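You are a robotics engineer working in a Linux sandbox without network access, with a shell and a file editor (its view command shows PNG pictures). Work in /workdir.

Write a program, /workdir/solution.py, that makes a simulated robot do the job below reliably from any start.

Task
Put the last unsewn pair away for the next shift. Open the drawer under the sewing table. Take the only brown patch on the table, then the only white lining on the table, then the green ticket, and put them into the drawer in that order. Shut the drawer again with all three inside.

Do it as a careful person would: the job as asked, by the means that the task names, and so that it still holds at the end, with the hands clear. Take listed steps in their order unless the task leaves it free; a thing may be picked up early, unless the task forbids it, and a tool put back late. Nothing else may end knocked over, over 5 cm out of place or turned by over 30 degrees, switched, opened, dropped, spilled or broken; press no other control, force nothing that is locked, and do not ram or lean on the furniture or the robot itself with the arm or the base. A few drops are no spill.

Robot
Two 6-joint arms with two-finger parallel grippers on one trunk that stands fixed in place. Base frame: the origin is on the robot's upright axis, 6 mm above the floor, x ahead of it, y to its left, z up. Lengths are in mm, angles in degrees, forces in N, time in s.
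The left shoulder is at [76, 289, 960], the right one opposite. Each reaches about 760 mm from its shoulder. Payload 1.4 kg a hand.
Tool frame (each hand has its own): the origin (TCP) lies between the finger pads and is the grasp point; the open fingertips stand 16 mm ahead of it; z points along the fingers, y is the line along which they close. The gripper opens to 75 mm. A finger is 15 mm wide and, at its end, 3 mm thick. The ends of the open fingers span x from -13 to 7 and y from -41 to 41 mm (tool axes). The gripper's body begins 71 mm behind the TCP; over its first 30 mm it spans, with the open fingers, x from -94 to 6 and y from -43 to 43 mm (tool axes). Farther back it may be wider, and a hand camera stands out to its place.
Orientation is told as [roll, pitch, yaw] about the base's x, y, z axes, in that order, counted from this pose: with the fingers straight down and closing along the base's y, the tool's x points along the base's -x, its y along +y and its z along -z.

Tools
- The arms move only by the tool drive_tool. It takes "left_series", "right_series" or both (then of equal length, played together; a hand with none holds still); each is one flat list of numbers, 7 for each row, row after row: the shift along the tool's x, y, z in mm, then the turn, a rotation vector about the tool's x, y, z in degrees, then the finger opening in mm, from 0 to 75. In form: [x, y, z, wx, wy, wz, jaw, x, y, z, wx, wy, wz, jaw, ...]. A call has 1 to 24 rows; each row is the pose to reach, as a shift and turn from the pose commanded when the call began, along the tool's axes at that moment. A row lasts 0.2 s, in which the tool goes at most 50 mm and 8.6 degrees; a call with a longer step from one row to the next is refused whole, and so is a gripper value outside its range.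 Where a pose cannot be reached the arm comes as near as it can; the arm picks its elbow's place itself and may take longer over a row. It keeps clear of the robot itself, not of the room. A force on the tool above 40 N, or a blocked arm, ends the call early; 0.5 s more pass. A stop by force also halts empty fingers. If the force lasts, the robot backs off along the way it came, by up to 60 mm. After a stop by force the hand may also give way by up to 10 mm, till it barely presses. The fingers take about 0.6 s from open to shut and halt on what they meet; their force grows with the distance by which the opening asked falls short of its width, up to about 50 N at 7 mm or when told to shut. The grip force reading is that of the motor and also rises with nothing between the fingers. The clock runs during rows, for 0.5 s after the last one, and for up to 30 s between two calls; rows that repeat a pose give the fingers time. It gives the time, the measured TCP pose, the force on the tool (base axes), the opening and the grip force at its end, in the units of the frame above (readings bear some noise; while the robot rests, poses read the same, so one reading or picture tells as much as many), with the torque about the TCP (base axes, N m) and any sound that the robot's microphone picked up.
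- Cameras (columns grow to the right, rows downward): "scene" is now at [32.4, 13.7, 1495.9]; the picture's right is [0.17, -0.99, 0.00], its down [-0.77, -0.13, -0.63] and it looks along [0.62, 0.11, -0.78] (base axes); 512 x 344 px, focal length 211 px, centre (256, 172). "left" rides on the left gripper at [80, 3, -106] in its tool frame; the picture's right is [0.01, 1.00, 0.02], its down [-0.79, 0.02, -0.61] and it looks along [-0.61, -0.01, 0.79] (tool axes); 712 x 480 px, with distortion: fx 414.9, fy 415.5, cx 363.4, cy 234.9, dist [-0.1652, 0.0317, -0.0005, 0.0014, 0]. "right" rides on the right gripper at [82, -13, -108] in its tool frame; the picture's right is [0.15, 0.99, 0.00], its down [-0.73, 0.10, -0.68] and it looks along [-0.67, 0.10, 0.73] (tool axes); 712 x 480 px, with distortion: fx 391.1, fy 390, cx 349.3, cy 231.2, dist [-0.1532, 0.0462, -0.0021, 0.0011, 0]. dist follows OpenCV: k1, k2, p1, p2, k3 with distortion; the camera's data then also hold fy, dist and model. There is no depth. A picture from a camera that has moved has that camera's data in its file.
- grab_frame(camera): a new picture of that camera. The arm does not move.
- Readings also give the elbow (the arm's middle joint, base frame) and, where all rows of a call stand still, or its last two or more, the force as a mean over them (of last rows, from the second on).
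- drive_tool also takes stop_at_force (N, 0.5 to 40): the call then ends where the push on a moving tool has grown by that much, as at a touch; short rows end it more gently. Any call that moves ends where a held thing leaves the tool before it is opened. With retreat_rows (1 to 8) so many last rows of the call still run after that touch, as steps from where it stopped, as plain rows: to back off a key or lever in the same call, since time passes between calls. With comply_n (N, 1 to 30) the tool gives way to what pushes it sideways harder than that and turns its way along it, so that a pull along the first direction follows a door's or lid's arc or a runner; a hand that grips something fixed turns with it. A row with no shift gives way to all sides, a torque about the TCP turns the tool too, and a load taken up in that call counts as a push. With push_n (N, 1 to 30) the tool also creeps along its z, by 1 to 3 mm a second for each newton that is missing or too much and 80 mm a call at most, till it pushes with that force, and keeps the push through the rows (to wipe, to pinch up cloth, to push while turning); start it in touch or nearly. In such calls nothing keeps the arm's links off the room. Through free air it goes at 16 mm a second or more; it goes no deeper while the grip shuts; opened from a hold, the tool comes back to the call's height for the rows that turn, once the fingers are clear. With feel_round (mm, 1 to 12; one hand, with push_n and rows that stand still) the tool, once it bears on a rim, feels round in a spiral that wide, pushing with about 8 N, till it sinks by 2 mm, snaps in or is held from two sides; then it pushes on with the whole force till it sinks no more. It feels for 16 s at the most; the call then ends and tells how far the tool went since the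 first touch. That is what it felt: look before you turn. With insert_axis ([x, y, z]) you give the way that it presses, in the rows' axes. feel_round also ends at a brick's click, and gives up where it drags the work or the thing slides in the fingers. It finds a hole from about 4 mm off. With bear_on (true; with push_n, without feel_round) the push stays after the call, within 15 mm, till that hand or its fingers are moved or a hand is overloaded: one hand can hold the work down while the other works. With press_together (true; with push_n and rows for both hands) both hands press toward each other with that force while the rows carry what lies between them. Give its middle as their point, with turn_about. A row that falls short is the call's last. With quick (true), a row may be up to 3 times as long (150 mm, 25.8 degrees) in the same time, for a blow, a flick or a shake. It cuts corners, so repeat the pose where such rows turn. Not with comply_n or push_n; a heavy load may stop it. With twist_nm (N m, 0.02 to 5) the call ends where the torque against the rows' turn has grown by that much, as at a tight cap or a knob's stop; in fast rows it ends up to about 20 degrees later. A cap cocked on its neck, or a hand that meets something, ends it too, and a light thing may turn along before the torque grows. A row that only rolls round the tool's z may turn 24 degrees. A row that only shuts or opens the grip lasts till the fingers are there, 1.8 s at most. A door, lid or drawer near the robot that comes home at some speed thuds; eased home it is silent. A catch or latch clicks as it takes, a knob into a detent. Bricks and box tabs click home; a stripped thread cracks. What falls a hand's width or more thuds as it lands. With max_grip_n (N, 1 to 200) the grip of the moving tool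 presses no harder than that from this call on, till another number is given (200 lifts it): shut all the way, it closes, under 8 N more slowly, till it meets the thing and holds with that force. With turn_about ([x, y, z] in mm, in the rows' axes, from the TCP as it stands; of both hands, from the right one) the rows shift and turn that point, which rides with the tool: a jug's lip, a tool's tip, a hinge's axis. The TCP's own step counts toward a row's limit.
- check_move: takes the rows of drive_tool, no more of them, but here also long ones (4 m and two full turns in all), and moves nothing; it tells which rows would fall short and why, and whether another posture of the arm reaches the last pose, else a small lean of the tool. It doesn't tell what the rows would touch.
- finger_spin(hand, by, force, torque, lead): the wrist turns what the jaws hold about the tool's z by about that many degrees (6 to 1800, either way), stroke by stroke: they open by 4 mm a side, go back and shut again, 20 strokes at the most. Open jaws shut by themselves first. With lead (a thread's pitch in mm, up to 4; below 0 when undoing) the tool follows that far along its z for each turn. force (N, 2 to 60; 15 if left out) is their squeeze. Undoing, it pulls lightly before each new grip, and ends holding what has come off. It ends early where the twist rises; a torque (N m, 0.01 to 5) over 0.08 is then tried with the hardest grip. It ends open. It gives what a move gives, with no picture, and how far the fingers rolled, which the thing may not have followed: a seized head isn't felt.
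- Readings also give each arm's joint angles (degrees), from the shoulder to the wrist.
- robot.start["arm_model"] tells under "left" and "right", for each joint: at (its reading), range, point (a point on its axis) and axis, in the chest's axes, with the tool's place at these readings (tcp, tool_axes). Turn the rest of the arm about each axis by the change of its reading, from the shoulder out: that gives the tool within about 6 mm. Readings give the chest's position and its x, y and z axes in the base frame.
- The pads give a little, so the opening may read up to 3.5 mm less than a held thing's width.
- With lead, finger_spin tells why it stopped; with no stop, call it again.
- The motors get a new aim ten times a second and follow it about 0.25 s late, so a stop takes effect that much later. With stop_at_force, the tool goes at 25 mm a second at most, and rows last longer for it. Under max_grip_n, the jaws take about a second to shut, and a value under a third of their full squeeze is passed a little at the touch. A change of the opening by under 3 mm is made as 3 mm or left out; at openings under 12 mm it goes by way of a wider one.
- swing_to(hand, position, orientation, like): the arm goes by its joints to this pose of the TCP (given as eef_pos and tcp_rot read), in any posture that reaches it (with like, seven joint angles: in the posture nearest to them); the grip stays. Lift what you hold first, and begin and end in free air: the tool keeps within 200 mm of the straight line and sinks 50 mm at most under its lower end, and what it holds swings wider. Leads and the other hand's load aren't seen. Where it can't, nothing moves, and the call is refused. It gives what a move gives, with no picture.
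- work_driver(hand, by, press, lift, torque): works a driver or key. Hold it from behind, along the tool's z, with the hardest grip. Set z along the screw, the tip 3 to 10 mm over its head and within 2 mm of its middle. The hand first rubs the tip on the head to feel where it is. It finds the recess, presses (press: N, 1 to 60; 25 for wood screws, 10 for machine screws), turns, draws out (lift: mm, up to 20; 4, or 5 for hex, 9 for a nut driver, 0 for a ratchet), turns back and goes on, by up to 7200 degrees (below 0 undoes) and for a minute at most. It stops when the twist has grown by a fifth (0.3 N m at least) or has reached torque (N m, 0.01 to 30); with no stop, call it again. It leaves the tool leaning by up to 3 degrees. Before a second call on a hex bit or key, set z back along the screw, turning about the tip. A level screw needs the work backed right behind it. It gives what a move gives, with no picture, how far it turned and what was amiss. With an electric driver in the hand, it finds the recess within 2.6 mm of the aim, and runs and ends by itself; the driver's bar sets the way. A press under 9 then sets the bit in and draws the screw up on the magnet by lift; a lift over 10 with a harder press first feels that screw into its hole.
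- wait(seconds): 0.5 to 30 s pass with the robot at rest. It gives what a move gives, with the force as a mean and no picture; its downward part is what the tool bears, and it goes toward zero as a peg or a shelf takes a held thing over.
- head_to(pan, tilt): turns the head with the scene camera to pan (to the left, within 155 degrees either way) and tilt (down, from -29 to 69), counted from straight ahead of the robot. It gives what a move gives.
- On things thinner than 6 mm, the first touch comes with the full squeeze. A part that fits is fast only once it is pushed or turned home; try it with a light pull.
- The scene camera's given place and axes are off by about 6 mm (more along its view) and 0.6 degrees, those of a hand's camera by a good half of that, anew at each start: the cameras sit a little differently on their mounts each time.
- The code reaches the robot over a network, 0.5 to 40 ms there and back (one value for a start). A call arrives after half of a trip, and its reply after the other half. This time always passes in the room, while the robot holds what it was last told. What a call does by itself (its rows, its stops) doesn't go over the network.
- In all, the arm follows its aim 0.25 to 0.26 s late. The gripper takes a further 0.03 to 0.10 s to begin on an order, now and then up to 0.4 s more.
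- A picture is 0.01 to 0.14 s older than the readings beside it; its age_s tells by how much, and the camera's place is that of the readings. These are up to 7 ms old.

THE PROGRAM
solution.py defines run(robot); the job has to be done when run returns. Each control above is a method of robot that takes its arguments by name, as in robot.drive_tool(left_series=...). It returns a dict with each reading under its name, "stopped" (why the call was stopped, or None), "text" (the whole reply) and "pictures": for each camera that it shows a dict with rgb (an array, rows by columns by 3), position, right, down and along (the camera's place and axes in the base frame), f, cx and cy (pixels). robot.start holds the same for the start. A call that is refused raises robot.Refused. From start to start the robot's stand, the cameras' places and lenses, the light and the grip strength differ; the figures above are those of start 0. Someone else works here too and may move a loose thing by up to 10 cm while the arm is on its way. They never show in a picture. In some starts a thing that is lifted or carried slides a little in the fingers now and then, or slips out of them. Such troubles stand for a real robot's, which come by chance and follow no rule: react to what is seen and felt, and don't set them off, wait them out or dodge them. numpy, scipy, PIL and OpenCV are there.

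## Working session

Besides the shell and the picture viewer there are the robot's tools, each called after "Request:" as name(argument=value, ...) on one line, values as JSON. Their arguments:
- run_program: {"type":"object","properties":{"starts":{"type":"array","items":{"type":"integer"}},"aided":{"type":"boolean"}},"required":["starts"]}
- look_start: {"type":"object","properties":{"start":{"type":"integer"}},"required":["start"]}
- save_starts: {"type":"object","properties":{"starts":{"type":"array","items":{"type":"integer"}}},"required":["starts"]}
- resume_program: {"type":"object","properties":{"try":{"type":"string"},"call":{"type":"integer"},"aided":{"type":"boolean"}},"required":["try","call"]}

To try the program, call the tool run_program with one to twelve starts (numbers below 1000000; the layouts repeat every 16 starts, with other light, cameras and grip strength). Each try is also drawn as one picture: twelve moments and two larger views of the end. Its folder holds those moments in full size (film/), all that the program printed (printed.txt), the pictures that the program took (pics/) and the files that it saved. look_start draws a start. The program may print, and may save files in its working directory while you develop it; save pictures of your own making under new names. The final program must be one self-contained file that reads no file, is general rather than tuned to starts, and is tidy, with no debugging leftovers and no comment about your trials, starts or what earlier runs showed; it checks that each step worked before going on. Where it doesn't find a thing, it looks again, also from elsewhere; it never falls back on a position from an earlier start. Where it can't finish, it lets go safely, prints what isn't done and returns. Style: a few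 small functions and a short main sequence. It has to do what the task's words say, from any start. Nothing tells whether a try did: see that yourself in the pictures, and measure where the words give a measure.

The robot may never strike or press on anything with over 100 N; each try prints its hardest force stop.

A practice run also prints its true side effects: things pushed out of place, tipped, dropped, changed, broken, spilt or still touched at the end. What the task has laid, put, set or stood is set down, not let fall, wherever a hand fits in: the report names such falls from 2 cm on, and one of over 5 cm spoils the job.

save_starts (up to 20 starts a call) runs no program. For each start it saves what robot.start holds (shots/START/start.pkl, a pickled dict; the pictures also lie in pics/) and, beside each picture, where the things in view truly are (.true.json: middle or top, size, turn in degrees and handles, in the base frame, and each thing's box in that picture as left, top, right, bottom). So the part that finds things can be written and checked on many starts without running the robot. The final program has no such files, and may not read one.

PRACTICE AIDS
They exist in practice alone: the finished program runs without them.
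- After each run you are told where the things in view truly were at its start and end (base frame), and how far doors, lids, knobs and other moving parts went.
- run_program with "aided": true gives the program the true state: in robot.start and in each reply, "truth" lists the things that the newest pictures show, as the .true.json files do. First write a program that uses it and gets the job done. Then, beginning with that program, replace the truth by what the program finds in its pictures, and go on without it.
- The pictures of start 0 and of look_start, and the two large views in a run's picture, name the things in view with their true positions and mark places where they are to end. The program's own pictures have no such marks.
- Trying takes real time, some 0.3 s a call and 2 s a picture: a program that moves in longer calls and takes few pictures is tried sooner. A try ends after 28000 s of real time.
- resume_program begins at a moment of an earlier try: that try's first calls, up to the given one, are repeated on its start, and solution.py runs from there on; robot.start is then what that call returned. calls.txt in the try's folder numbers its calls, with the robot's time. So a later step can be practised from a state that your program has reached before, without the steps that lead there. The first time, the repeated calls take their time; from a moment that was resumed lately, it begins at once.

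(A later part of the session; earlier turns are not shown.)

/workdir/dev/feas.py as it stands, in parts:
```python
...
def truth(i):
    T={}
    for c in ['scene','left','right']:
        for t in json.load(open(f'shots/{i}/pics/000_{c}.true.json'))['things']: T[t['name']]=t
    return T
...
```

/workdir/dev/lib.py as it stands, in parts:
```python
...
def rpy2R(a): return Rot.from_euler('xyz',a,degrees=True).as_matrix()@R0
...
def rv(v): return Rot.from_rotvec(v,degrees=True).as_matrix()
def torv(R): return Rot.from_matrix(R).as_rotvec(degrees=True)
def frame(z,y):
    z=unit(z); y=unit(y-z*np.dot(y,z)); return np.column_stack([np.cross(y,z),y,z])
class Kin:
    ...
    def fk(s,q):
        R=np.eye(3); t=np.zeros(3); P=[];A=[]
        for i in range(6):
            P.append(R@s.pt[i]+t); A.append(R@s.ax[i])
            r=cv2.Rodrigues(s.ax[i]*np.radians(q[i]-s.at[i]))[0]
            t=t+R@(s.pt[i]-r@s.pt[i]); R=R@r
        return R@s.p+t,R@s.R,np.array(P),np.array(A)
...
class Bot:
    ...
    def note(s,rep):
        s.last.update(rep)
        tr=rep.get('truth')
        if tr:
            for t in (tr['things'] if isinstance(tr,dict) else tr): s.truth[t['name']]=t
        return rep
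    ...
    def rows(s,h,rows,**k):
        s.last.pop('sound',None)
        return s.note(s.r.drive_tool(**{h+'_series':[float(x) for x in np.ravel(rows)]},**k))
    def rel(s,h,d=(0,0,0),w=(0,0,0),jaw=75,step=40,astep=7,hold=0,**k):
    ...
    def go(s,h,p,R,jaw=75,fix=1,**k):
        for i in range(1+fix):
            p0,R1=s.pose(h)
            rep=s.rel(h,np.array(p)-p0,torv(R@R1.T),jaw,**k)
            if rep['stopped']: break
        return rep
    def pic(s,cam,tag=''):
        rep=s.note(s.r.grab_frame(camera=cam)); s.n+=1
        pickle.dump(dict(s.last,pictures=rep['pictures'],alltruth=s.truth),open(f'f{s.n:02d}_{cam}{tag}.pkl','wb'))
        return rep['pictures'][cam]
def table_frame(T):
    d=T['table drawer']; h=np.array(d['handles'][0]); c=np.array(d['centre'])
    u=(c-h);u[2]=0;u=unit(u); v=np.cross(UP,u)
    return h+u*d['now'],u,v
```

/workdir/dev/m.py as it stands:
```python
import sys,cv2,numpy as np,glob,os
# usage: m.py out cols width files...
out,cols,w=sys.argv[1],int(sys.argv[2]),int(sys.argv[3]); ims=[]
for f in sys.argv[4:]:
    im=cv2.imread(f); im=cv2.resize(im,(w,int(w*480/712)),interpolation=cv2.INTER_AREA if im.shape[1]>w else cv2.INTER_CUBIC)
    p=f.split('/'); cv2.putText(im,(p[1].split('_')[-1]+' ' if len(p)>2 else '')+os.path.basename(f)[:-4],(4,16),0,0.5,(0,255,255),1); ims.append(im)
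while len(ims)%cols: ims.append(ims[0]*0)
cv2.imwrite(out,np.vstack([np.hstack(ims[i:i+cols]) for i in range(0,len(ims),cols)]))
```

```bash
cd /workdir; cat >> dev/lib.py <<'E'
class Arm:
    HOME=np.array([0,0,90,0,90,0.])
    def __init__(s,b,side):
        s.b=b; s.side=side; s.k=Kin(b.r.start,side); s.aim=b.pose(side); s.jaw=75.
        p,s.Rh,P,A=s.k.fk(s.HOME); W=np.array([P[4][0],P[5][1],P[5][2]])
        s.w=s.Rh.T@(W-p); s.base=P[0]; s.sh=(P[1]-P[0]*[1,1,0])[[0,2]]; s.l1=np.linalg.norm(P[2]-P[1]); f=P[3]-P[2]
        s.l2=np.linalg.norm(f); s.crank=np.arctan2(f[2],f[0]); s.l3=W[0]-P[3][0]; s.sg=np.sign(A.sum(1))
    def ik(s,p,R):
        W=p+R@s.w; d=W-s.base; a=np.arctan2(d[1],d[0]); c,n=np.cos(a),np.sin(a)
        M=np.array([[c,n,0],[-n,c,0],[0,0,1]])@R@s.Rh.T
        ph=np.arctan2(-M[2,0],M[0,0])
        x=np.hypot(d[0],d[1])-s.l3*np.cos(ph)-s.sh[0]; z=W[2]+s.l3*np.sin(ph)-s.sh[1]; r=np.hypot(x,z)
        bend=np.arccos(np.clip((r*r-s.l1**2-s.l2**2)/(2*s.l1*s.l2),-1,1))
        q2=np.arctan2(x,z)-np.arctan2(s.l2*np.sin(bend),s.l1+s.l2*np.cos(bend)); q3=bend+s.crank-np.pi/2
        q=s.HOME+s.sg*np.degrees([a,q2,q3,ph-q2-q3,np.arcsin(np.clip(M[1,0],-1,1)),np.arctan2(-M[1,2],M[1,1])])
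        m=min((q-s.k.rng[:,0]).min(),(s.k.rng[:,1]-q).min(),np.degrees(bend)-15 if bend>0 else s.l1+s.l2-r-15)
        return q,m
    def pose(s): return s.b.pose(s.side)
    def play(s,poses,jaw=None,**k):
        if jaw is not None: s.jaw=jaw
        for i in range(0,len(poses),24):
            p0,R=s.aim; part=poses[i:i+24]
            rep=s.b.rows(s.side,[np.r_[R.T@(p-p0),torv(R.T@Q),s.jaw] for p,Q in part],**k)
            s.aim=part[-1]
            for key in rep:
                if 'reach' in key or 'sound' in key or 'heard' in key: print('   !',key,rep[key])
            if rep['stopped'] or 'push_n' in k or 'comply_n' in k or 'out of reach' in rep['text']:
                s.aim=s.pose()
            if rep['stopped']: break
        return rep
    def line(s,p,R=None,jaw=None,step=30,astep=6,hold=0,**k):
        p0,R1=s.aim; R=R1 if R is None else R; w=torv(R@R1.T); d=np.array(p)-p0
        n=max(1,int(np.ceil(max(np.linalg.norm(d)/step,np.linalg.norm(w)/astep))))
        poses=[(p0+d*t,rv(w*t)@R1) for t in np.arange(1,n+1)/n]
        return s.play(poses+poses[-1:]*hold,jaw,**k)
    def joint(s,p,R,jaw=None):
        q0=s.ik(*s.aim)[0]; q1,m=s.ik(p,R); n=2
        if m<0: print('UNREACHABLE',p,q1)
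        while True:
            poses=[s.aim]+[s.k.fk(q0+(q1-q0)*t)[:2] for t in np.arange(1,n)/n]+[(np.array(p,float),R)]
            if all(np.linalg.norm(a[0]-b[0])<40 and np.linalg.norm(torv(a[1].T@b[1]))<7.5 for a,b in zip(poses,poses[1:])): break
            n+=1
        rep=None
        for i in range(1,len(poses),12): rep=s.play(poses[i:i+12],jaw)
        return rep
    def grip(s,jaw,n=3,**k): return s.play([s.aim]*n,jaw,**k)
    def show(s,tag=''):
        l=s.b.last;h=s.side;p,R=s.pose(); T=s.b.T
        print('%-7s'%tag,l['clock'],h[0],'at',T.T@(p-s.b.o),'err',T.T@(p-s.aim[0]),T.T@torv(R@s.aim[1].T),'F',T.T@l[h+'_force'],'w',l[h+'_gripper_width'],l[h+'_finger_force'],(l['stopped'] or '')[:70])
    def park(s,az=70):
        sg=1 if s.side=='left' else -1
        p,R=s.k.fk(s.HOME+s.sg*np.array([sg*az,-40,50,40,0,0]))[:2]; s.joint(p,R)
def setup(robot):
    b=Bot(robot); o,u,v=table_frame(b.truth); b.o=o; b.T=np.column_stack([u,v,UP])
    b.P=lambda x,y,z:o+b.T@np.array([x,y,z],float); b.loc=lambda p:b.T.T@(np.array(p)-o)
    def side(dip,az,sg):
        a=u*np.cos(np.radians(az))+v*np.sin(np.radians(az)); z=a*np.cos(np.radians(dip))-UP*np.sin(np.radians(dip))
        return frame(z,sg*(UP+a))
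    b.side=side
    def tell(n):
        t=b.truth[n]; print('   ',n,b.loc(t['centre']),'top',t['top_z']-o[2],t['lies_open'],*[np.round(b.loc(c)) for c in t['own_corners']])
    b.tell=tell
    return b,Arm(b,'left'),Arm(b,'right')
E
cat > dev/e3.py <<'E'
def run(robot):
    b,L,A=setup(robot); P=b.P
    L.park(); A.park(); L.show(); A.show()
    b.note(robot.head_to(pan=0,tilt=55)); b.pic('scene')
    d=b.truth['table drawer']['now']
    R=b.side(45,0,1); z=R[:,2]
    A.joint(P(-d,0,0)-z*150,R,jaw=75); A.show('far'); b.pic('right')
    A.line(P(-d,0,0)-z*50,R,jaw=30); A.show('pre'); b.pic('right')
    A.line(P(-d,0,0),R,step=10); A.show('at'); b.pic('right')
    A.grip(0); A.show('grip'); b.pic('right')
    A.line(P(-215,0,0),b.side(65,0,1),step=12); A.show('pull'); print(b.truth['table drawer']['now'])
    A.grip(30); A.line(A.aim[0]-A.aim[1][:,2]*80); A.show('off')
    A.joint(P(-140,0,170),frame(-UP,b.T[:,1]),jaw=75); A.show('view'); b.pic('right')
    A.grip(0); b.pic('right')
    A.park(); b.pic('scene')
    for n,t in b.truth.items(): print(n,b.loc(t['centre']) if 'centre' in t else t,t.get('size',''))
    h='left'
    for name,jaw,F,roll in [('white lining',60,8,1.5),('white lining',60,18,1.5)]:
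        C=np.array(b.truth[name]['centre']); R=rpy2R([roll,0,0]); C[2]=b.o[2]+82
        L.joint(C+UP*150,R,jaw=jaw); L.line(C+UP*15,step=15)
        b.rel(h,jaw=jaw,hold=5,push_n=F); L.show('push'); print(b.last[h+'_torque'])
        b.rows(h,[[0]*7]*4,push_n=F); L.show('shut'); b.pic(h)
        b.go(h,C+UP*100,R,jaw=0,step=20); L.show('up'); b.pic(h); b.tell(name)
        b.go(h,C+UP*30,R,jaw=0,step=20); b.rel(h,jaw=50,hold=2); b.go(h,C+UP*100,R,jaw=50,fix=0); b.tell(name); L.aim=L.pose()
E
cat dev/lib.py dev/e3.py > solution.py; cat > dev/t.py <<'E'
import sys; sys.path.insert(0,'dev')
from lib import *
class R: start=pickle.load(open('shots/0/start.pkl','rb'))
b=Bot(R)
for h in('left','right'):
    a=Arm(b,h)
    for q in ([10,20,70,30,60,-40],[-50,-30,140,-20,120,100]): print(a.ik(*a.k.fk(q)[:2]))
    print(a.k.fk(a.HOME+a.sg*np.array([70,-40,50,40,0,0]))[::2])
E
python3 dev/t.py
```

```text
(array([ 10.,  20.,  70.,  30.,  60., -40.]), np.float64(41.25458361254007))
(array([-50., -30., 140., -20., 120., 100.]), np.float64(18.004301234085503))
(array([136. , 509.3, 966.3]), array([[  59.9,  299.9,  919. ],
       [  66.8,  318.7,  959.9],
       [   8.8,  159.2, 1162.1],
       [  94.8,  395.8, 1178.7],
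       [ 121.4,  468.9, 1147.4],
       [ 118.8,  461.8, 1094.9]]))
(array([ 10.,  20.,  70.,  30.,  60., -40.]), np.float64(41.231293193771606))
(array([-50., -30., 140., -20., 120., 100.]), np.float64(17.99902226903042))
(array([136.1, -90.8, 966.4]), array([[  59.9, -300.1,  919. ],
       [  66.7, -281.3,  959.9],
       [   8.7, -440.7, 1162.1],
       [  94.7, -204.3, 1178.7],
       [ 121.4, -131.1, 1147.5],
       [ 118.8, -138.2, 1095. ]]))
```

Request:
run_program(starts=[6], aided=true)

```text
start 6: the program ran to its end; ended at 69 s after 51 calls; force stops 0; side effects: none; picture: runs/006_start6/film.png
truly, at the start (base frame, mm): table drawer middle [556.0, 31.0, 672.0], slid to 36.3 (shut 0.0, open 230.0); brown patch middle [599.0, -95.0, 769.0], its own corners [[515.0, -71.0, 769.0], [591.0, -183.0, 769.0], [684.0, -119.0, 769.0], [608.0, -7.0, 769.0]], 100% lying open; white lining middle [398.0, 114.0, 769.0], its own corners [[314.0, 126.0, 769.0], [402.0, 29.0, 769.0], [482.0, 110.0, 769.0], [394.0, 199.0, 769.0]], 100% lying open; green bundle ticket middle [534.0, 54.0, 769.0], its own corners [[506.0, 76.0, 769.0], [510.0, 24.0, 769.0], [561.0, 32.0, 769.0], [557.0, 83.0, 769.0]], 100% lying open; silver bobbin middle [404.0, 21.0, 666.0], turned -45.0 degrees; silver bobbin middle [432.0, -7.0, 666.0], turned -15.0 degrees; grey tie strip middle [606.0, 65.0, 770.0], its own corners [[561.0, 28.0, 769.0], [574.0, 181.0, 769.0], [588.0, 181.0, 769.0], [566.0, 41.0, 769.0]], 100% lying open; silver bobbin middle [461.0, -35.0, 666.0], turned 15.0 degrees
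truly, at the end (base frame, mm): table drawer middle [439.0, -85.0, 672.0], slid to 201.4 (shut 0.0, open 230.0); brown patch middle [599.0, -95.0, 769.0], its own corners [[515.0, -71.0, 769.0], [591.0, -183.0, 769.0], [684.0, -119.0, 769.0], [608.0, -7.0, 769.0]], 100% lying open; drawer under the table top [413.0, -111.0, 660.0], turned -45.0 degrees; white lining middle [391.0, 126.0, 780.0], its own corners [[306.0, 139.0, 785.0], [399.0, 65.0, 771.0], [469.0, 132.0, 798.0], [400.0, 180.0, 772.0]], 72% lying open; green bundle ticket middle [534.0, 54.0, 769.0], its own corners [[506.0, 76.0, 769.0], [510.0, 24.0, 769.0], [561.0, 32.0, 769.0], [557.0, 83.0, 769.0]], 100% lying open; grey tie strip middle [606.0, 65.0, 770.0], its own corners [[561.0, 28.0, 769.0], [574.0, 181.0, 769.0], [588.0, 181.0, 769.0], [566.0, 41.0, 769.0]], 100% lying open; gold bobbin middle [319.0, -63.0, 666.0], turned -45.0 degrees; hex key middle [393.0, -60.0, 662.0], turned -45.0 degrees; gold bobbin middle [347.0, -92.0, 666.0], turned -25.0 degrees; silver bobbin middle [287.0, -95.0, 666.0], turned -45.0 degrees; gold bobbin middle [375.0, -120.0, 666.0], turned -5.0 degrees; silver bobbin middle [315.0, -123.0, 666.0], turned -15.0 degrees; silver bobbin middle [344.0, -152.0, 666.0], turned 15.0 degrees; blue tailor chalk middle [459.0, -162.0, 664.0], turned -5.0 degrees; white tailor chalk middle [414.0, -208.0, 664.0], turned -45.0 degrees
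truly, parts that move: table drawer slides from 0 (shut) to 230 (open) mm: 36.3 at the start, 36 to 204.6 on the way, 201.4 at the end; main tension knob turns from -180 (shut) to 180 (open) degrees: 0 at the start, 0 to 0 on the way, 0 at the end; bobbin slide plate slides from 0 (shut) to 50 (open) mm: 0 at the start, 0 to 0 on the way, 0 at the end; presser foot slides from 0 (shut) to 12 (open) mm: 12 at the start, 12 to 12 on the way, 12 at the end; needle bar slides from -1 (shut) to 32 (open) mm: 0 at the start, 0 to 0 on the way, 0 at the end
 0. ] err [10.5 -6.5  0. ] [-2.5 -2.6  1.6] F [ 5.2  0.4 -3.7] w 9.2 52.0 
204.6
   ! right hand out of reach, approached as far as the arm can row 1 (row 1: the arm can't take that pose from this posture; short by 0.0 mm and 4.0 degrees)
   ! right hand out of reach, approached as far as the arm can row 2 (row 2: the arm would meet the robot's body; short by 21.0 mm and 0.0 degrees)
off     22.6 r at [-228.5    1.1   26.2] err [0. 0. 0.] [0. 0. 0.] F [ 0.8 -0.3 -3. ] w 30.1 0.0 
view    26.2 r at [-145.    -0.5  170.3] err [-5.  -0.5  0.3] [ 0.6 -0.  -0.4] F [ 2.8 -2.3 -2.2] w 74.8 0.0 
table drawer [-22.2   0.1 -14. ] 
brown patch [  84.4 -119.7   83. ] 
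white lining [ 88.9 170.2  83. ] 
green bundle ticket [143.2  31.8  83. ] 
silver bobbin [-136.9   60.4  -20. ] [24.0, 24.0, 11.0]
grey tie strip [202.  -11.1  84. ] 
white tailor chalk [-126.5  -69.7  -22. ] [43.0, 48.0, 7.0]
main tension knob [ 131.2 -333.8  192. ] 
bobbin slide plate [ 199.4 -249.4   83. ] 
drawer under the table {'name': 'drawer under the table', 'top': [413.0, -111.0, 660.0], 'size': [250.0, 210.0], 'yaw': -45.0} [250.0, 210.0]
gold bobbin [-91.9 100.2 -20. ] [24.0, 24.0, 11.0]
blue tailor chalk [-62.2 -68.7 -22. ] [43.0, 48.0, 7.0]
hex key [-37.2  50.2 -24. ] [95.0, 36.0, 3.0]
presser foot [ 211.6 -289.6  124. ] 
needle bar [ 200.3 -289.7  159. ] 
push    41.2 l at [ 89.7 168.6  99. ] err [ 0.9 -1.6  2. ] [-0.9 -0.1 -0. ] F [-0.9  0.3  7.1] w 60.0 0.0 
[0.14, 0.05, -0.05]
shut    43.9 l at [ 89.7 168.3  98.5] err [ 0.8 -1.9  1.5] [-0.8 -0.  -0.1] F [ 0.1 -1.   9.9] w 2.3 51.6 
up      46.3 l at [ 88.8 168.4 181.4] err [-0.1 -1.8 84.4] [0.4 0.  0.1] F [-0.2  1.3 -2. ] w 2.1 52.4 
    white lining [ 94.5 173.1 155. ] top 193.0 0.45 [ 47. 241. 172.] [ 73. 148. 111.] [151. 117. 178.] [121. 188. 122.]
    white lining [ 92.4 175.2  88. ] top 117.0 0.83 [ 43. 245.  93.] [ 47. 122.  83.] [151. 123. 103.] [142. 214.  83.]
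push    55.7 l at [ 93.8 168.8  98.1] err [ 1.4 -6.4  1.1] [-1.3 -0.5 -0. ] F [-0.6 -0.4 11.4] w 59.8 0.1 
[0.35, 0.03, 0.06]
shut    61.8 l at [ 95.2 168.6  96.9] err [ 2.8 -6.6 -0.1] [-1.6 -0.1 -0. ] F [-0.3  3.4 19.9] w 2.8 7.5 
up      64.5 l at [ 92.9 175.9 182.7] err [ 0.5  0.8 85.7] [ 0.2 -0.1 -0.1] F [ 1.8 -4.3 -2.8] w 2.3 5.6 
    white lining [ 92.4 182.2 173. ] top 211.0 0.35 [ 37. 243. 192.] [ 74. 162. 134.] [151. 126. 194.] [116. 197. 144.]
    white lining [ 92.4 183.7  94. ] top 129.0 0.72 [ 41. 253.  99.] [ 55. 135.  85.] [152. 133. 112.] [137. 216.  86.]
```

```bash
cd /workdir; head -14 runs/006_start6/printed.txt | cut -c1-200; sed -i 's/s.HOME+s.sg\*np.array(\[sg\*az/s.HOME+s.sg*np.array([sg*az/' dev/lib.py; python3 dev/m.py dev/o.png 3 600 $(ls runs/006_start6/pics/*.png | grep -v '000_')
```

```text
        7.7 l at [182.8 634.  281.4] err [ 1.1 -1.1  1.2] [-0.1  0.1 -0. ] F [1.1 0.2 2. ] w 75.0 0.0 
        7.7 r at [-537.9  -88.6  281.2] err [-1.8 -0.9  1. ] [ 0.1 -0.4  0.2] F [ 1.1 -2.6  1.5] w 75.0 0.2 
far     12.6 r at [-140.3   -6.4  106.7] err [ 2.1 -6.4  0.6] [-0.9 -0.2 -0.3] F [ 1.1 -1.8  1.4] w 75.0 0.1 
pre     13.9 r at [-72.2   1.3  35.9] err [-0.6  1.3  0.5] [ 0.1 -0.3  0.5] F [-2.  -0.4  3.3] w 29.9 0.0 
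at      15.4 r at [-35.7   0.1   3.6] err [0.6 0.1 3.6] [ 0.  -0.4  0.5] F [-3.1  0.4  4.3] w 29.9 0.1 
grip    16.8 r at [-32.   -0.8   6.7] err [ 4.3 -0.8  6.7] [-1.4 -1.7  1.9] F [-1.6 -1.1  3.3] w 9.2 51.7 
pull    20.3 r at [-204.5   -6.5    0. ] err [10.5 -6.5  0. ] [-2.5 -2.6  1.6] F [ 5.2  0.4 -3.7] w 9.2 52.0 
204.6
   ! right hand out of reach, approached as far as the arm can row 1 (row 1: the arm can't take that pose from this posture; short by 0.0 mm and 4.0 degrees)
   ! right hand out of reach, approached as far as the arm can row 2 (row 2: the arm would meet the robot's body; short by 21.0 mm and 0.0 degrees)
off     22.6 r at [-228.5    1.1   26.2] err [0. 0. 0.] [0. 0. 0.] F [ 0.8 -0.3 -3. ] w 30.1 0.0 
view    26.2 r at [-145.    -0.5  170.3] err [-5.  -0.5  0.3] [ 0.6 -0.  -0.4] F [ 2.8 -2.3 -2.2] w 74.8 0.0 
table drawer [-22.2   0.1 -14. ] 
brown patch [  84.4 -119.7   83. ] 
```

View /workdir/dev/o.png

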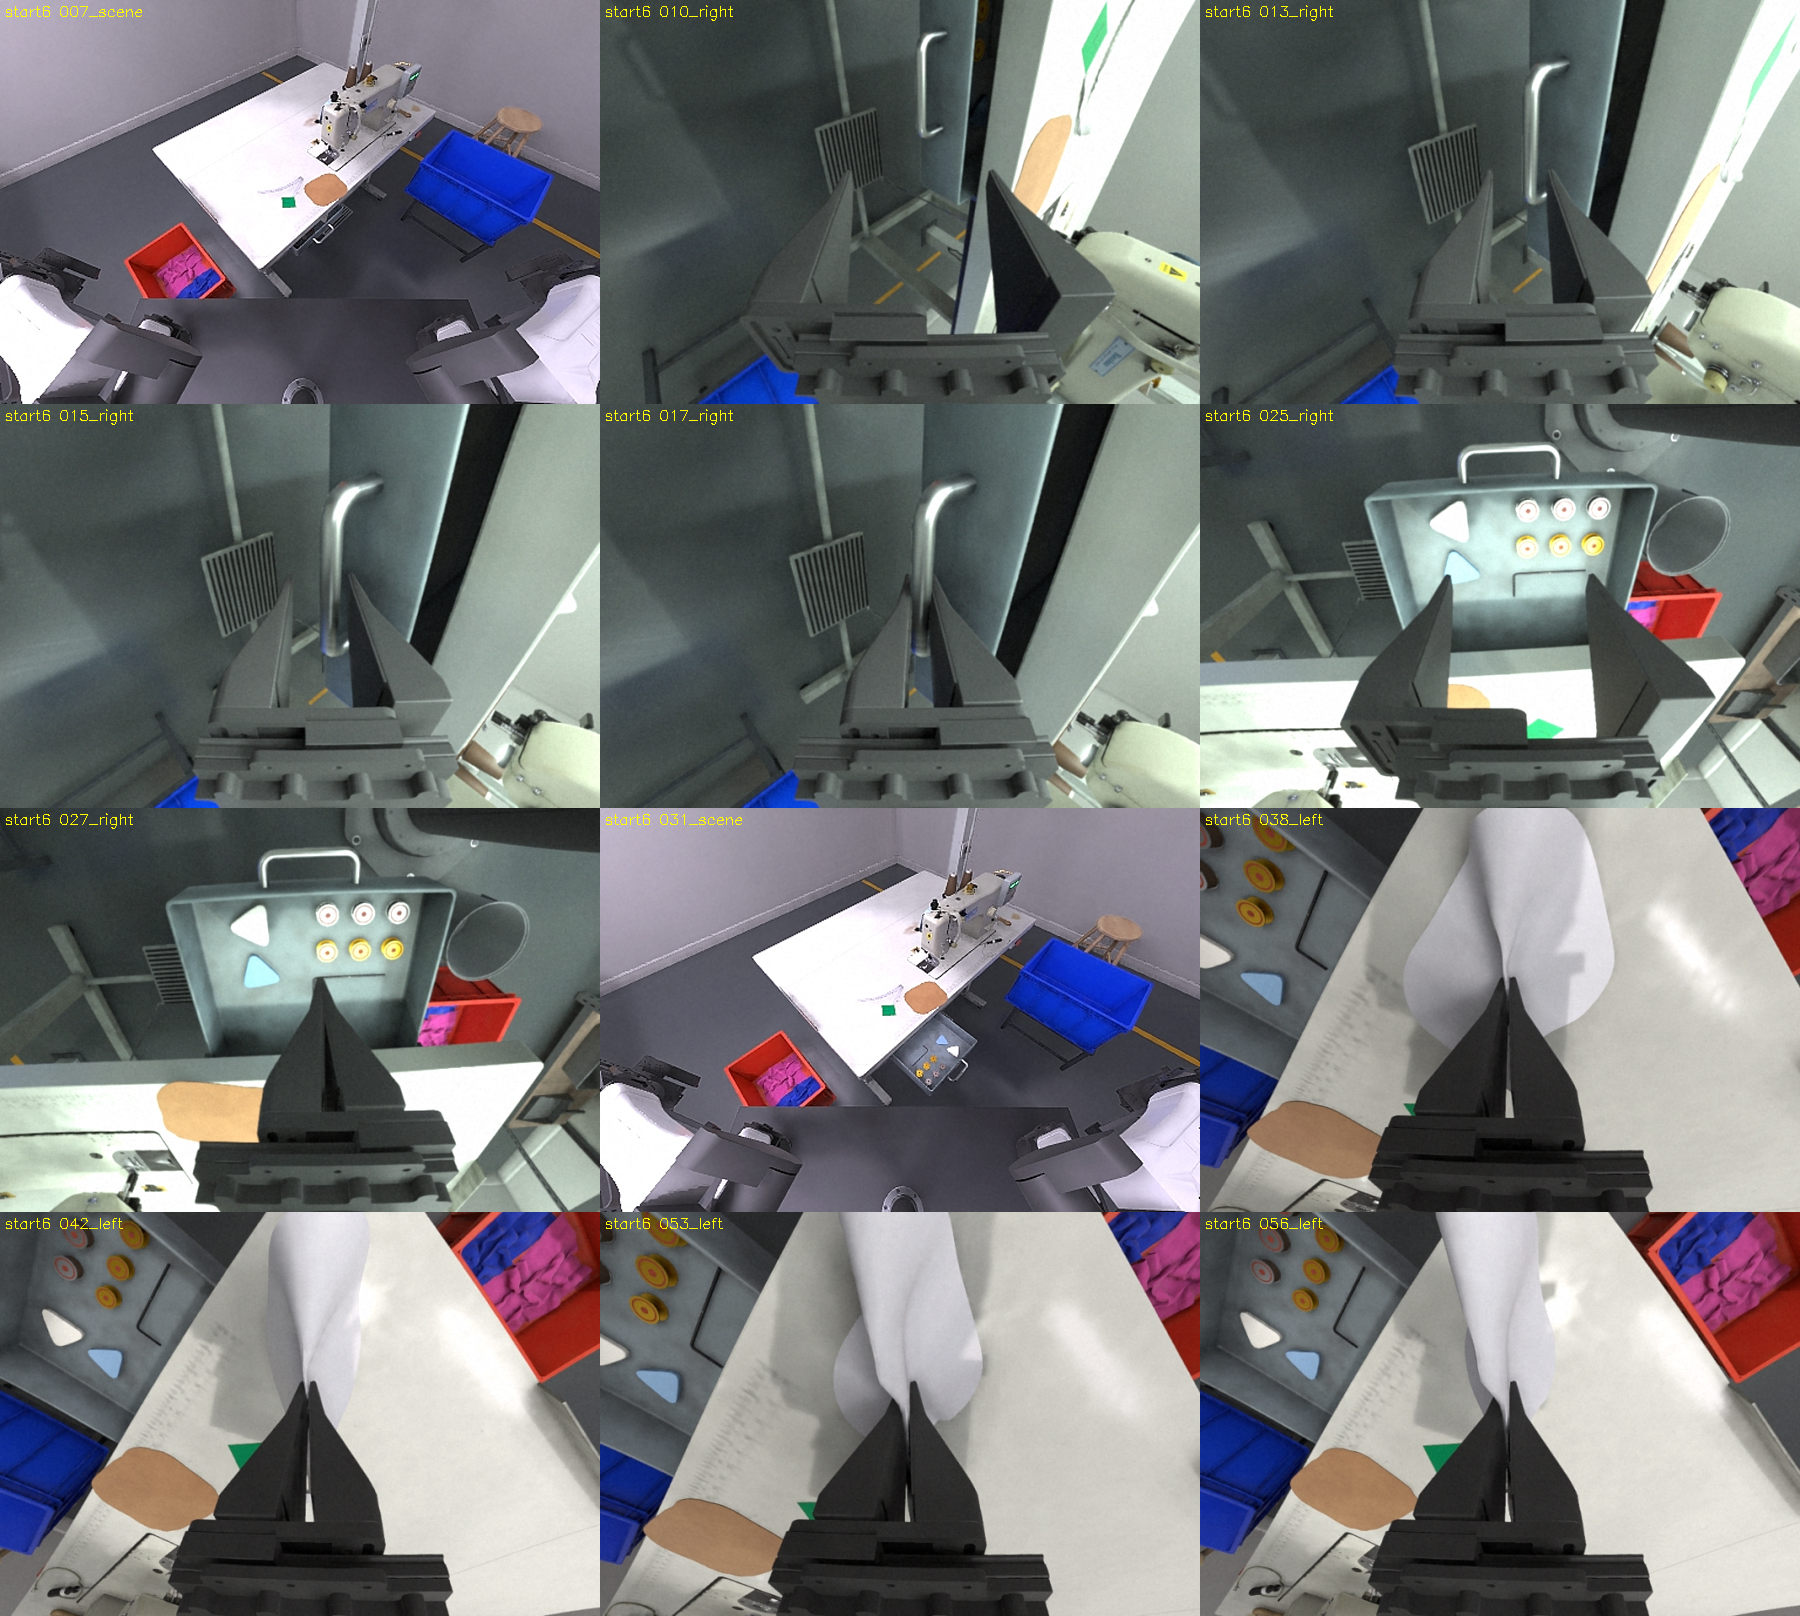

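```bash
cd /workdir; cat >> dev/lib.py <<'E'
def project(pic,P):
    d=np.asarray(P,float)-pic['position']; z=d@pic['along']; x=d@pic['right']/z; y=d@pic['down']/z
    k1,k2,p1,p2,k3=pic.get('dist',np.zeros(5)); r=x*x+y*y; g=1+k1*r+k2*r*r+k3*r**3
    uv=np.stack([pic['cx']+pic['f']*(x*g+2*p1*x*y+p2*(r+2*x*x)),pic['cy']+pic.get('fy',pic['f'])*(y*g+p1*(r+2*y*y)+2*p2*x*y)],-1)
    uv[(z<1)|(r>4)]=-1e4
    return uv
E
cat > dev/tf.py <<'E'
import sys,json; sys.path.insert(0,'dev')
from lib import *
def truth(i):
    T={}
    for c in ['scene','left','right']:
        for t in json.load(open(f'shots/{i%16}/pics/000_{c}.true.json'))['things']: T[t['name']]=t
    return T
def tframe(i):
    T=truth(i); d=T['table drawer']
    A=np.array([[-d['now'],0,0],[179-d['now'],0,-14],[84.8,-120,82.3],[90,170,82.2],[143.3,31.5,82.1]])
    B=np.array([d['handles'][0],d['centre']]+[T[n]['centre'] for n in('brown patch','white lining','green bundle ticket')])
    a=A-A.mean(0); b=B-B.mean(0); y=np.arctan2((a[:,0]*b[:,1]-a[:,1]*b[:,0]).sum(),(a[:,:2]*b[:,:2]).sum())
    R=rv([0,0,np.degrees(y)]); return B.mean(0)-R@A.mean(0),R
def rect(pic,o,R,z,ur,vr,s=1):
    U,V=np.meshgrid(np.arange(ur[1],ur[0],-s),np.arange(vr[1],vr[0],-s),indexing='ij')
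    uv=project(pic,o+np.stack([U,V,U*0+z],-1)@R.T).astype(np.float32)
    return cv2.remap(pic['rgb'],uv[...,0],uv[...,1],cv2.INTER_LINEAR)
def grid(im,ur,vr,s=1,g=100):
    im=np.ascontiguousarray(im[:,:,::-1]).astype(np.uint8)
    for u in range(-1000,1000,g):
        for v in range(-1500,1500,g):
            cv2.drawMarker(im,(int((vr[1]-v)/s),int((ur[1]-u)/s)),(0,0,255) if u or v else (255,0,0),0,7)
    return im
E
cat > dev/t.py <<'E'
from tf import *
ims=[];pl=[]
for i in range(16):
    s=pickle.load(open(f'shots/{i}/start.pkl','rb')); o,R=tframe(i)
    ims.append(rect(s['pictures']['scene'],o,R,82,(-100,1000),(-1100,400),1.5))
a=grid(np.percentile(ims,70,axis=0),(-100,1000),(-1100,400),1.5)
s=pickle.load(open('runs/006_start6/f01_scene.pkl','rb'))
b=grid(np.clip(rect(s['pictures']['scene'],np.zeros(3),np.eye(3),893,(-200,300),(-750,750),1.5)*2.,0,255),(-200,300),(-750,750),1.5)
s=pickle.load(open('runs/006_start6/f08_scene.pkl','rb')); o,R=tframe(6)
c=np.hstack([grid(np.clip(rect(s['pictures']['scene'],o,R,z,(-250,50),(-167,166),1)*1.3,0,255),(-250,50),(-167,166),1,50) for z in(-26,0,30)])
c=cv2.copyMakeBorder(c,0,0,0,1,0)
cv2.imwrite('dev/o.png',np.vstack([a,b,c]))
E
python3 dev/t.py
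```

```text
(no output)
```

View /workdir/dev/o.png

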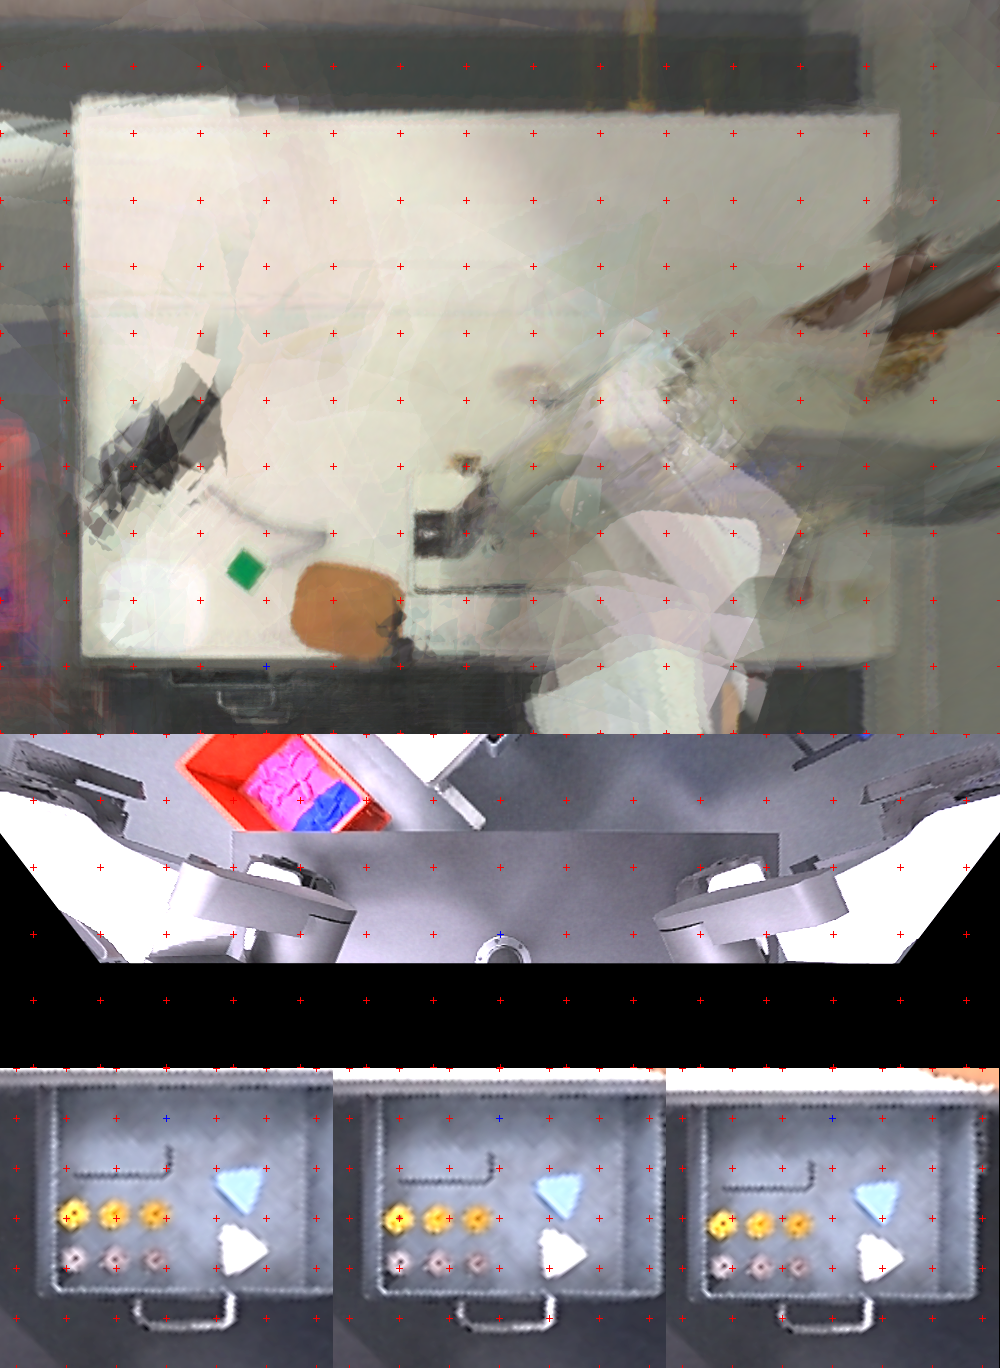

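```bash
cd /workdir; cat > dev/t.py <<'E'
from tf import *
import glob,os
def col(pic,o,R,c,r=15):
    im=rect(pic,o,R,82,(c[0]-r,c[0]+r),(c[1]-r,c[1]+r),2); return np.median(im.reshape(-1,3),0).astype(int)
for i in sorted(int(x) for x in os.listdir('shots')):
    s=pickle.load(open(f'shots/{i}/start.pkl','rb')); o,R=tframe(i)
    print(i,*[f"| {c[0]} {p['rgb'].mean():.0f} {col(p,o,R,(90,170))} {col(p,o,R,(70,40))}" for c,p in s['pictures'].items()])
for f in sorted(glob.glob('runs/00[36]*/f*.pkl')):
    s=pickle.load(open(f,'rb')); o,R=tframe(6)
    print(f[-14:],*[f"| {c[0]} {p['rgb'].mean():.0f} {255*(((p['rgb']/255)**2.2).mean())**(1/2.2):.0f} {col(p,o,R,(90,170))} {col(p,o,R,(70,40))}" for c,p in s['pictures'].items()])
X=[]
for i in sorted(int(x) for x in os.listdir('shots')):
    s=pickle.load(open(f'shots/{i}/start.pkl','rb'))
    for h in('left','right'):
        R=rpy2R(s[h+'_tcp_rot']);p=s['pictures'][h]
        X.append(np.r_[R.T@(p['position']-s[h+'_eef_pos']),100*R.T@p['along'],p['f'],project(p,s[h+'_eef_pos']+R[:,2]*16),s['pictures']['scene']['f']])
print(np.min(X,0),np.max(X,0),sep='\n')
E
python3 dev/t.py
```

```text
0 | s 92 [251 245 239] [230 210 188] | r 77 [238 227 222] [35 32 27] | l 62 [193 194 189] [43 38 34]
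1 | s 100 [253 242 228] [198 189 164] | r 89 [222 236 210] [43 45 38] | l 87 [219 229 225] [58 59 54]
2 | s 99 [44 45 43] [204 210 189] | r 78 [194 193 192] [206 207 197] | l 95 [241 239 228] [225 227 194]
3 | s 90 [255 253 253] [253 236 219] | r 88 [235 222 224] [220 209 195] | l 80 [239 245 248] [31 28 26]
4 | s 95 [213 221 226] [207 214 204] | r 89 [195 196 203] [50 50 50] | l 105 [212 210 221] [195 194 190]
5 | s 86 [233 241 236] [185 194 179] | r 76 [229 237 234] [24 25 25] | l 92 [255 255 255] [212 211 199]
6 | s 120 [255 255 255] [245 235 250] | r 106 [254 254 254] [242 254 241] | l 96 [255 254 255] [69 67 66]
7 | s 94 [28 28 28] [186 189 176] | r 64 [199 197 187] [15 15 14] | l 91 [255 242 245] [224 207 199]
8 | s 110 [59 58 55] [254 255 237] | r 110 [255 255 255] [60 61 57] | l 92 [214 238 247] [35 42 41]
9 | s 100 [234 247 235] [220 226 201] | r 111 [255 251 255] [244 231 226] | l 132 [255 243 238] [245 225 206]
10 | s 99 [57 54 54] [233 226 218] | r 81 [41 42 39] [237 249 226] | l 98 [255 255 255] [255 255 255]
11 | s 98 [226 219 212] [197 191 174] | r 94 [195 198 213] [169 171 171] | l 93 [195 207 208] [161 172 161]
12 | s 94 [238 231 224] [227 220 203] | r 88 [0 0 0] [253 254 230] | l 109 [224 241 233] [195 211 192]
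13 | s 92 [196 215 220] [185 209 202] | r 100 [238 241 234] [233 237 223] | l 85 [247 253 242] [ 86 193 112]
14 | s 92 [44 39 38] [229 217 204] | r 73 [42 34 29] [213 207 195] | l 86 [232 237 234] [51 44 39]
15 | s 93 [175 169 174] [225 212 208] | r 104 [61 57 53] [255 255 255] | l 90 [228 242 234] [52 51 44]
16 | s 94 [254 238 248] [253 235 222] | r 91 [49 47 38] [49 47 37] | l 93 [232 238 233] [56 53 45]
17 | s 88 [229 230 231] [194 192 179] | r 109 [254 254 254] [255 255 234] | l 105 [230 221 200] [197 188 156]
19 | s 79 [199 197 206] [182 181 177] | r 101 [58 52 48] [248 231 213] | l 68 [200 188 193] [26 22 23]
23 | s 100 [64 57 60] [236 213 211] | r 81 [229 238 244] [28 28 32] | l 101 [255 255 254] [81 78 75]
28 | s 97 [214 231 234] [160 175 166] | r 89 [0 0 0] [0 0 0] | l 122 [222 214 204] [164 160 143]
29 | s 82 [204 201 191] [181 176 158] | r 98 [51 46 39] [231 212 183] | l 73 [216 219 225] [33 32 31]
32 | s 108 [188 192 192] [210 222 207] | r 87 [54 56 54] [46 47 43] | l 103 [245 252 250] [228 244 241]
39 | s 103 [40 41 39] [204 212 201] | r 95 [255 255 255] [60 52 47] | l 95 [246 240 234] [243 242 228]
44 | s 90 [204 213 208] [188 199 182] | r 89 [0 0 0] [229 228 222] | l 143 [226 214 229] [219 209 210]
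45 | s 95 [252 255 255] [233 253 245] | r 93 [243 227 226] [212 199 185] | l 81 [235 255 254] [196 216 198]
1007 | s 94 [211 218 217] [202 210 192] | r 96 [50 47 43] [254 254 237] | l 82 [232 216 215] [40 35 34]
1015 | s 110 [86 85 90] [222 223 226] | r 104 [255 255 255] [34 37 39] | l 99 [254 240 240] [83 74 70]
/f01_scene.pkl | s 130 149 [254 255 254] [255 248 255]
/f02_scene.pkl | s 142 159 [255 255 254] [253 244 255]
6/f03_left.pkl | l 102 128 [193 191 197] [197 196 187]
6/f04_left.pkl | l 118 145 [204 203 208] [63 62 61]
6/f05_left.pkl | l 126 152 [190 189 195] [46 45 45]
6/f06_left.pkl | l 134 159 [200 198 204] [185 184 175]
/f07_scene.pkl | s 138 153 [251 242 255] [235 226 241]
6/f08_left.pkl | l 133 157 [164 163 168] [43 42 42]
6/f09_left.pkl | l 140 162 [166 165 170] [181 179 171]
6/f10_left.pkl | l 132 158 [207 205 211] [195 194 185]
/f11_scene.pkl | s 138 153 [255 247 255] [235 225 240]
/f01_scene.pkl | s 123 142 [254 255 254] [255 248 254]
/f02_right.pkl | r 100 122 [0 0 0] [254 254 254]
/f03_right.pkl | r 102 120 [0 0 0] [195 212 199]
/f04_right.pkl | r 103 115 [0 0 0] [157 171 158]
/f05_right.pkl | r 96 110 [0 0 0] [147 160 149]
/f06_right.pkl | r 122 143 [57 60 55] [254 254 255]
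/f07_right.pkl | r 112 135 [254 254 254] [35 37 36]
/f08_scene.pkl | s 127 145 [255 255 255] [254 253 255]
6/f09_left.pkl | l 136 154 [155 153 158] [173 171 163]
6/f10_left.pkl | l 137 160 [210 208 214] [189 188 178]
6/f11_left.pkl | l 140 157 [182 180 186] [180 179 171]
6/f12_left.pkl | l 135 158 [207 205 211] [198 197 187]
[  75.8  -12.2 -110.9  -67.3  -12.3   73.6  299.1  296.6  168.8  191.6]
[  89.6   14.3 -103.5  -53.6   12.4   83.8  446.9  406.8  256.9  263. ]
```

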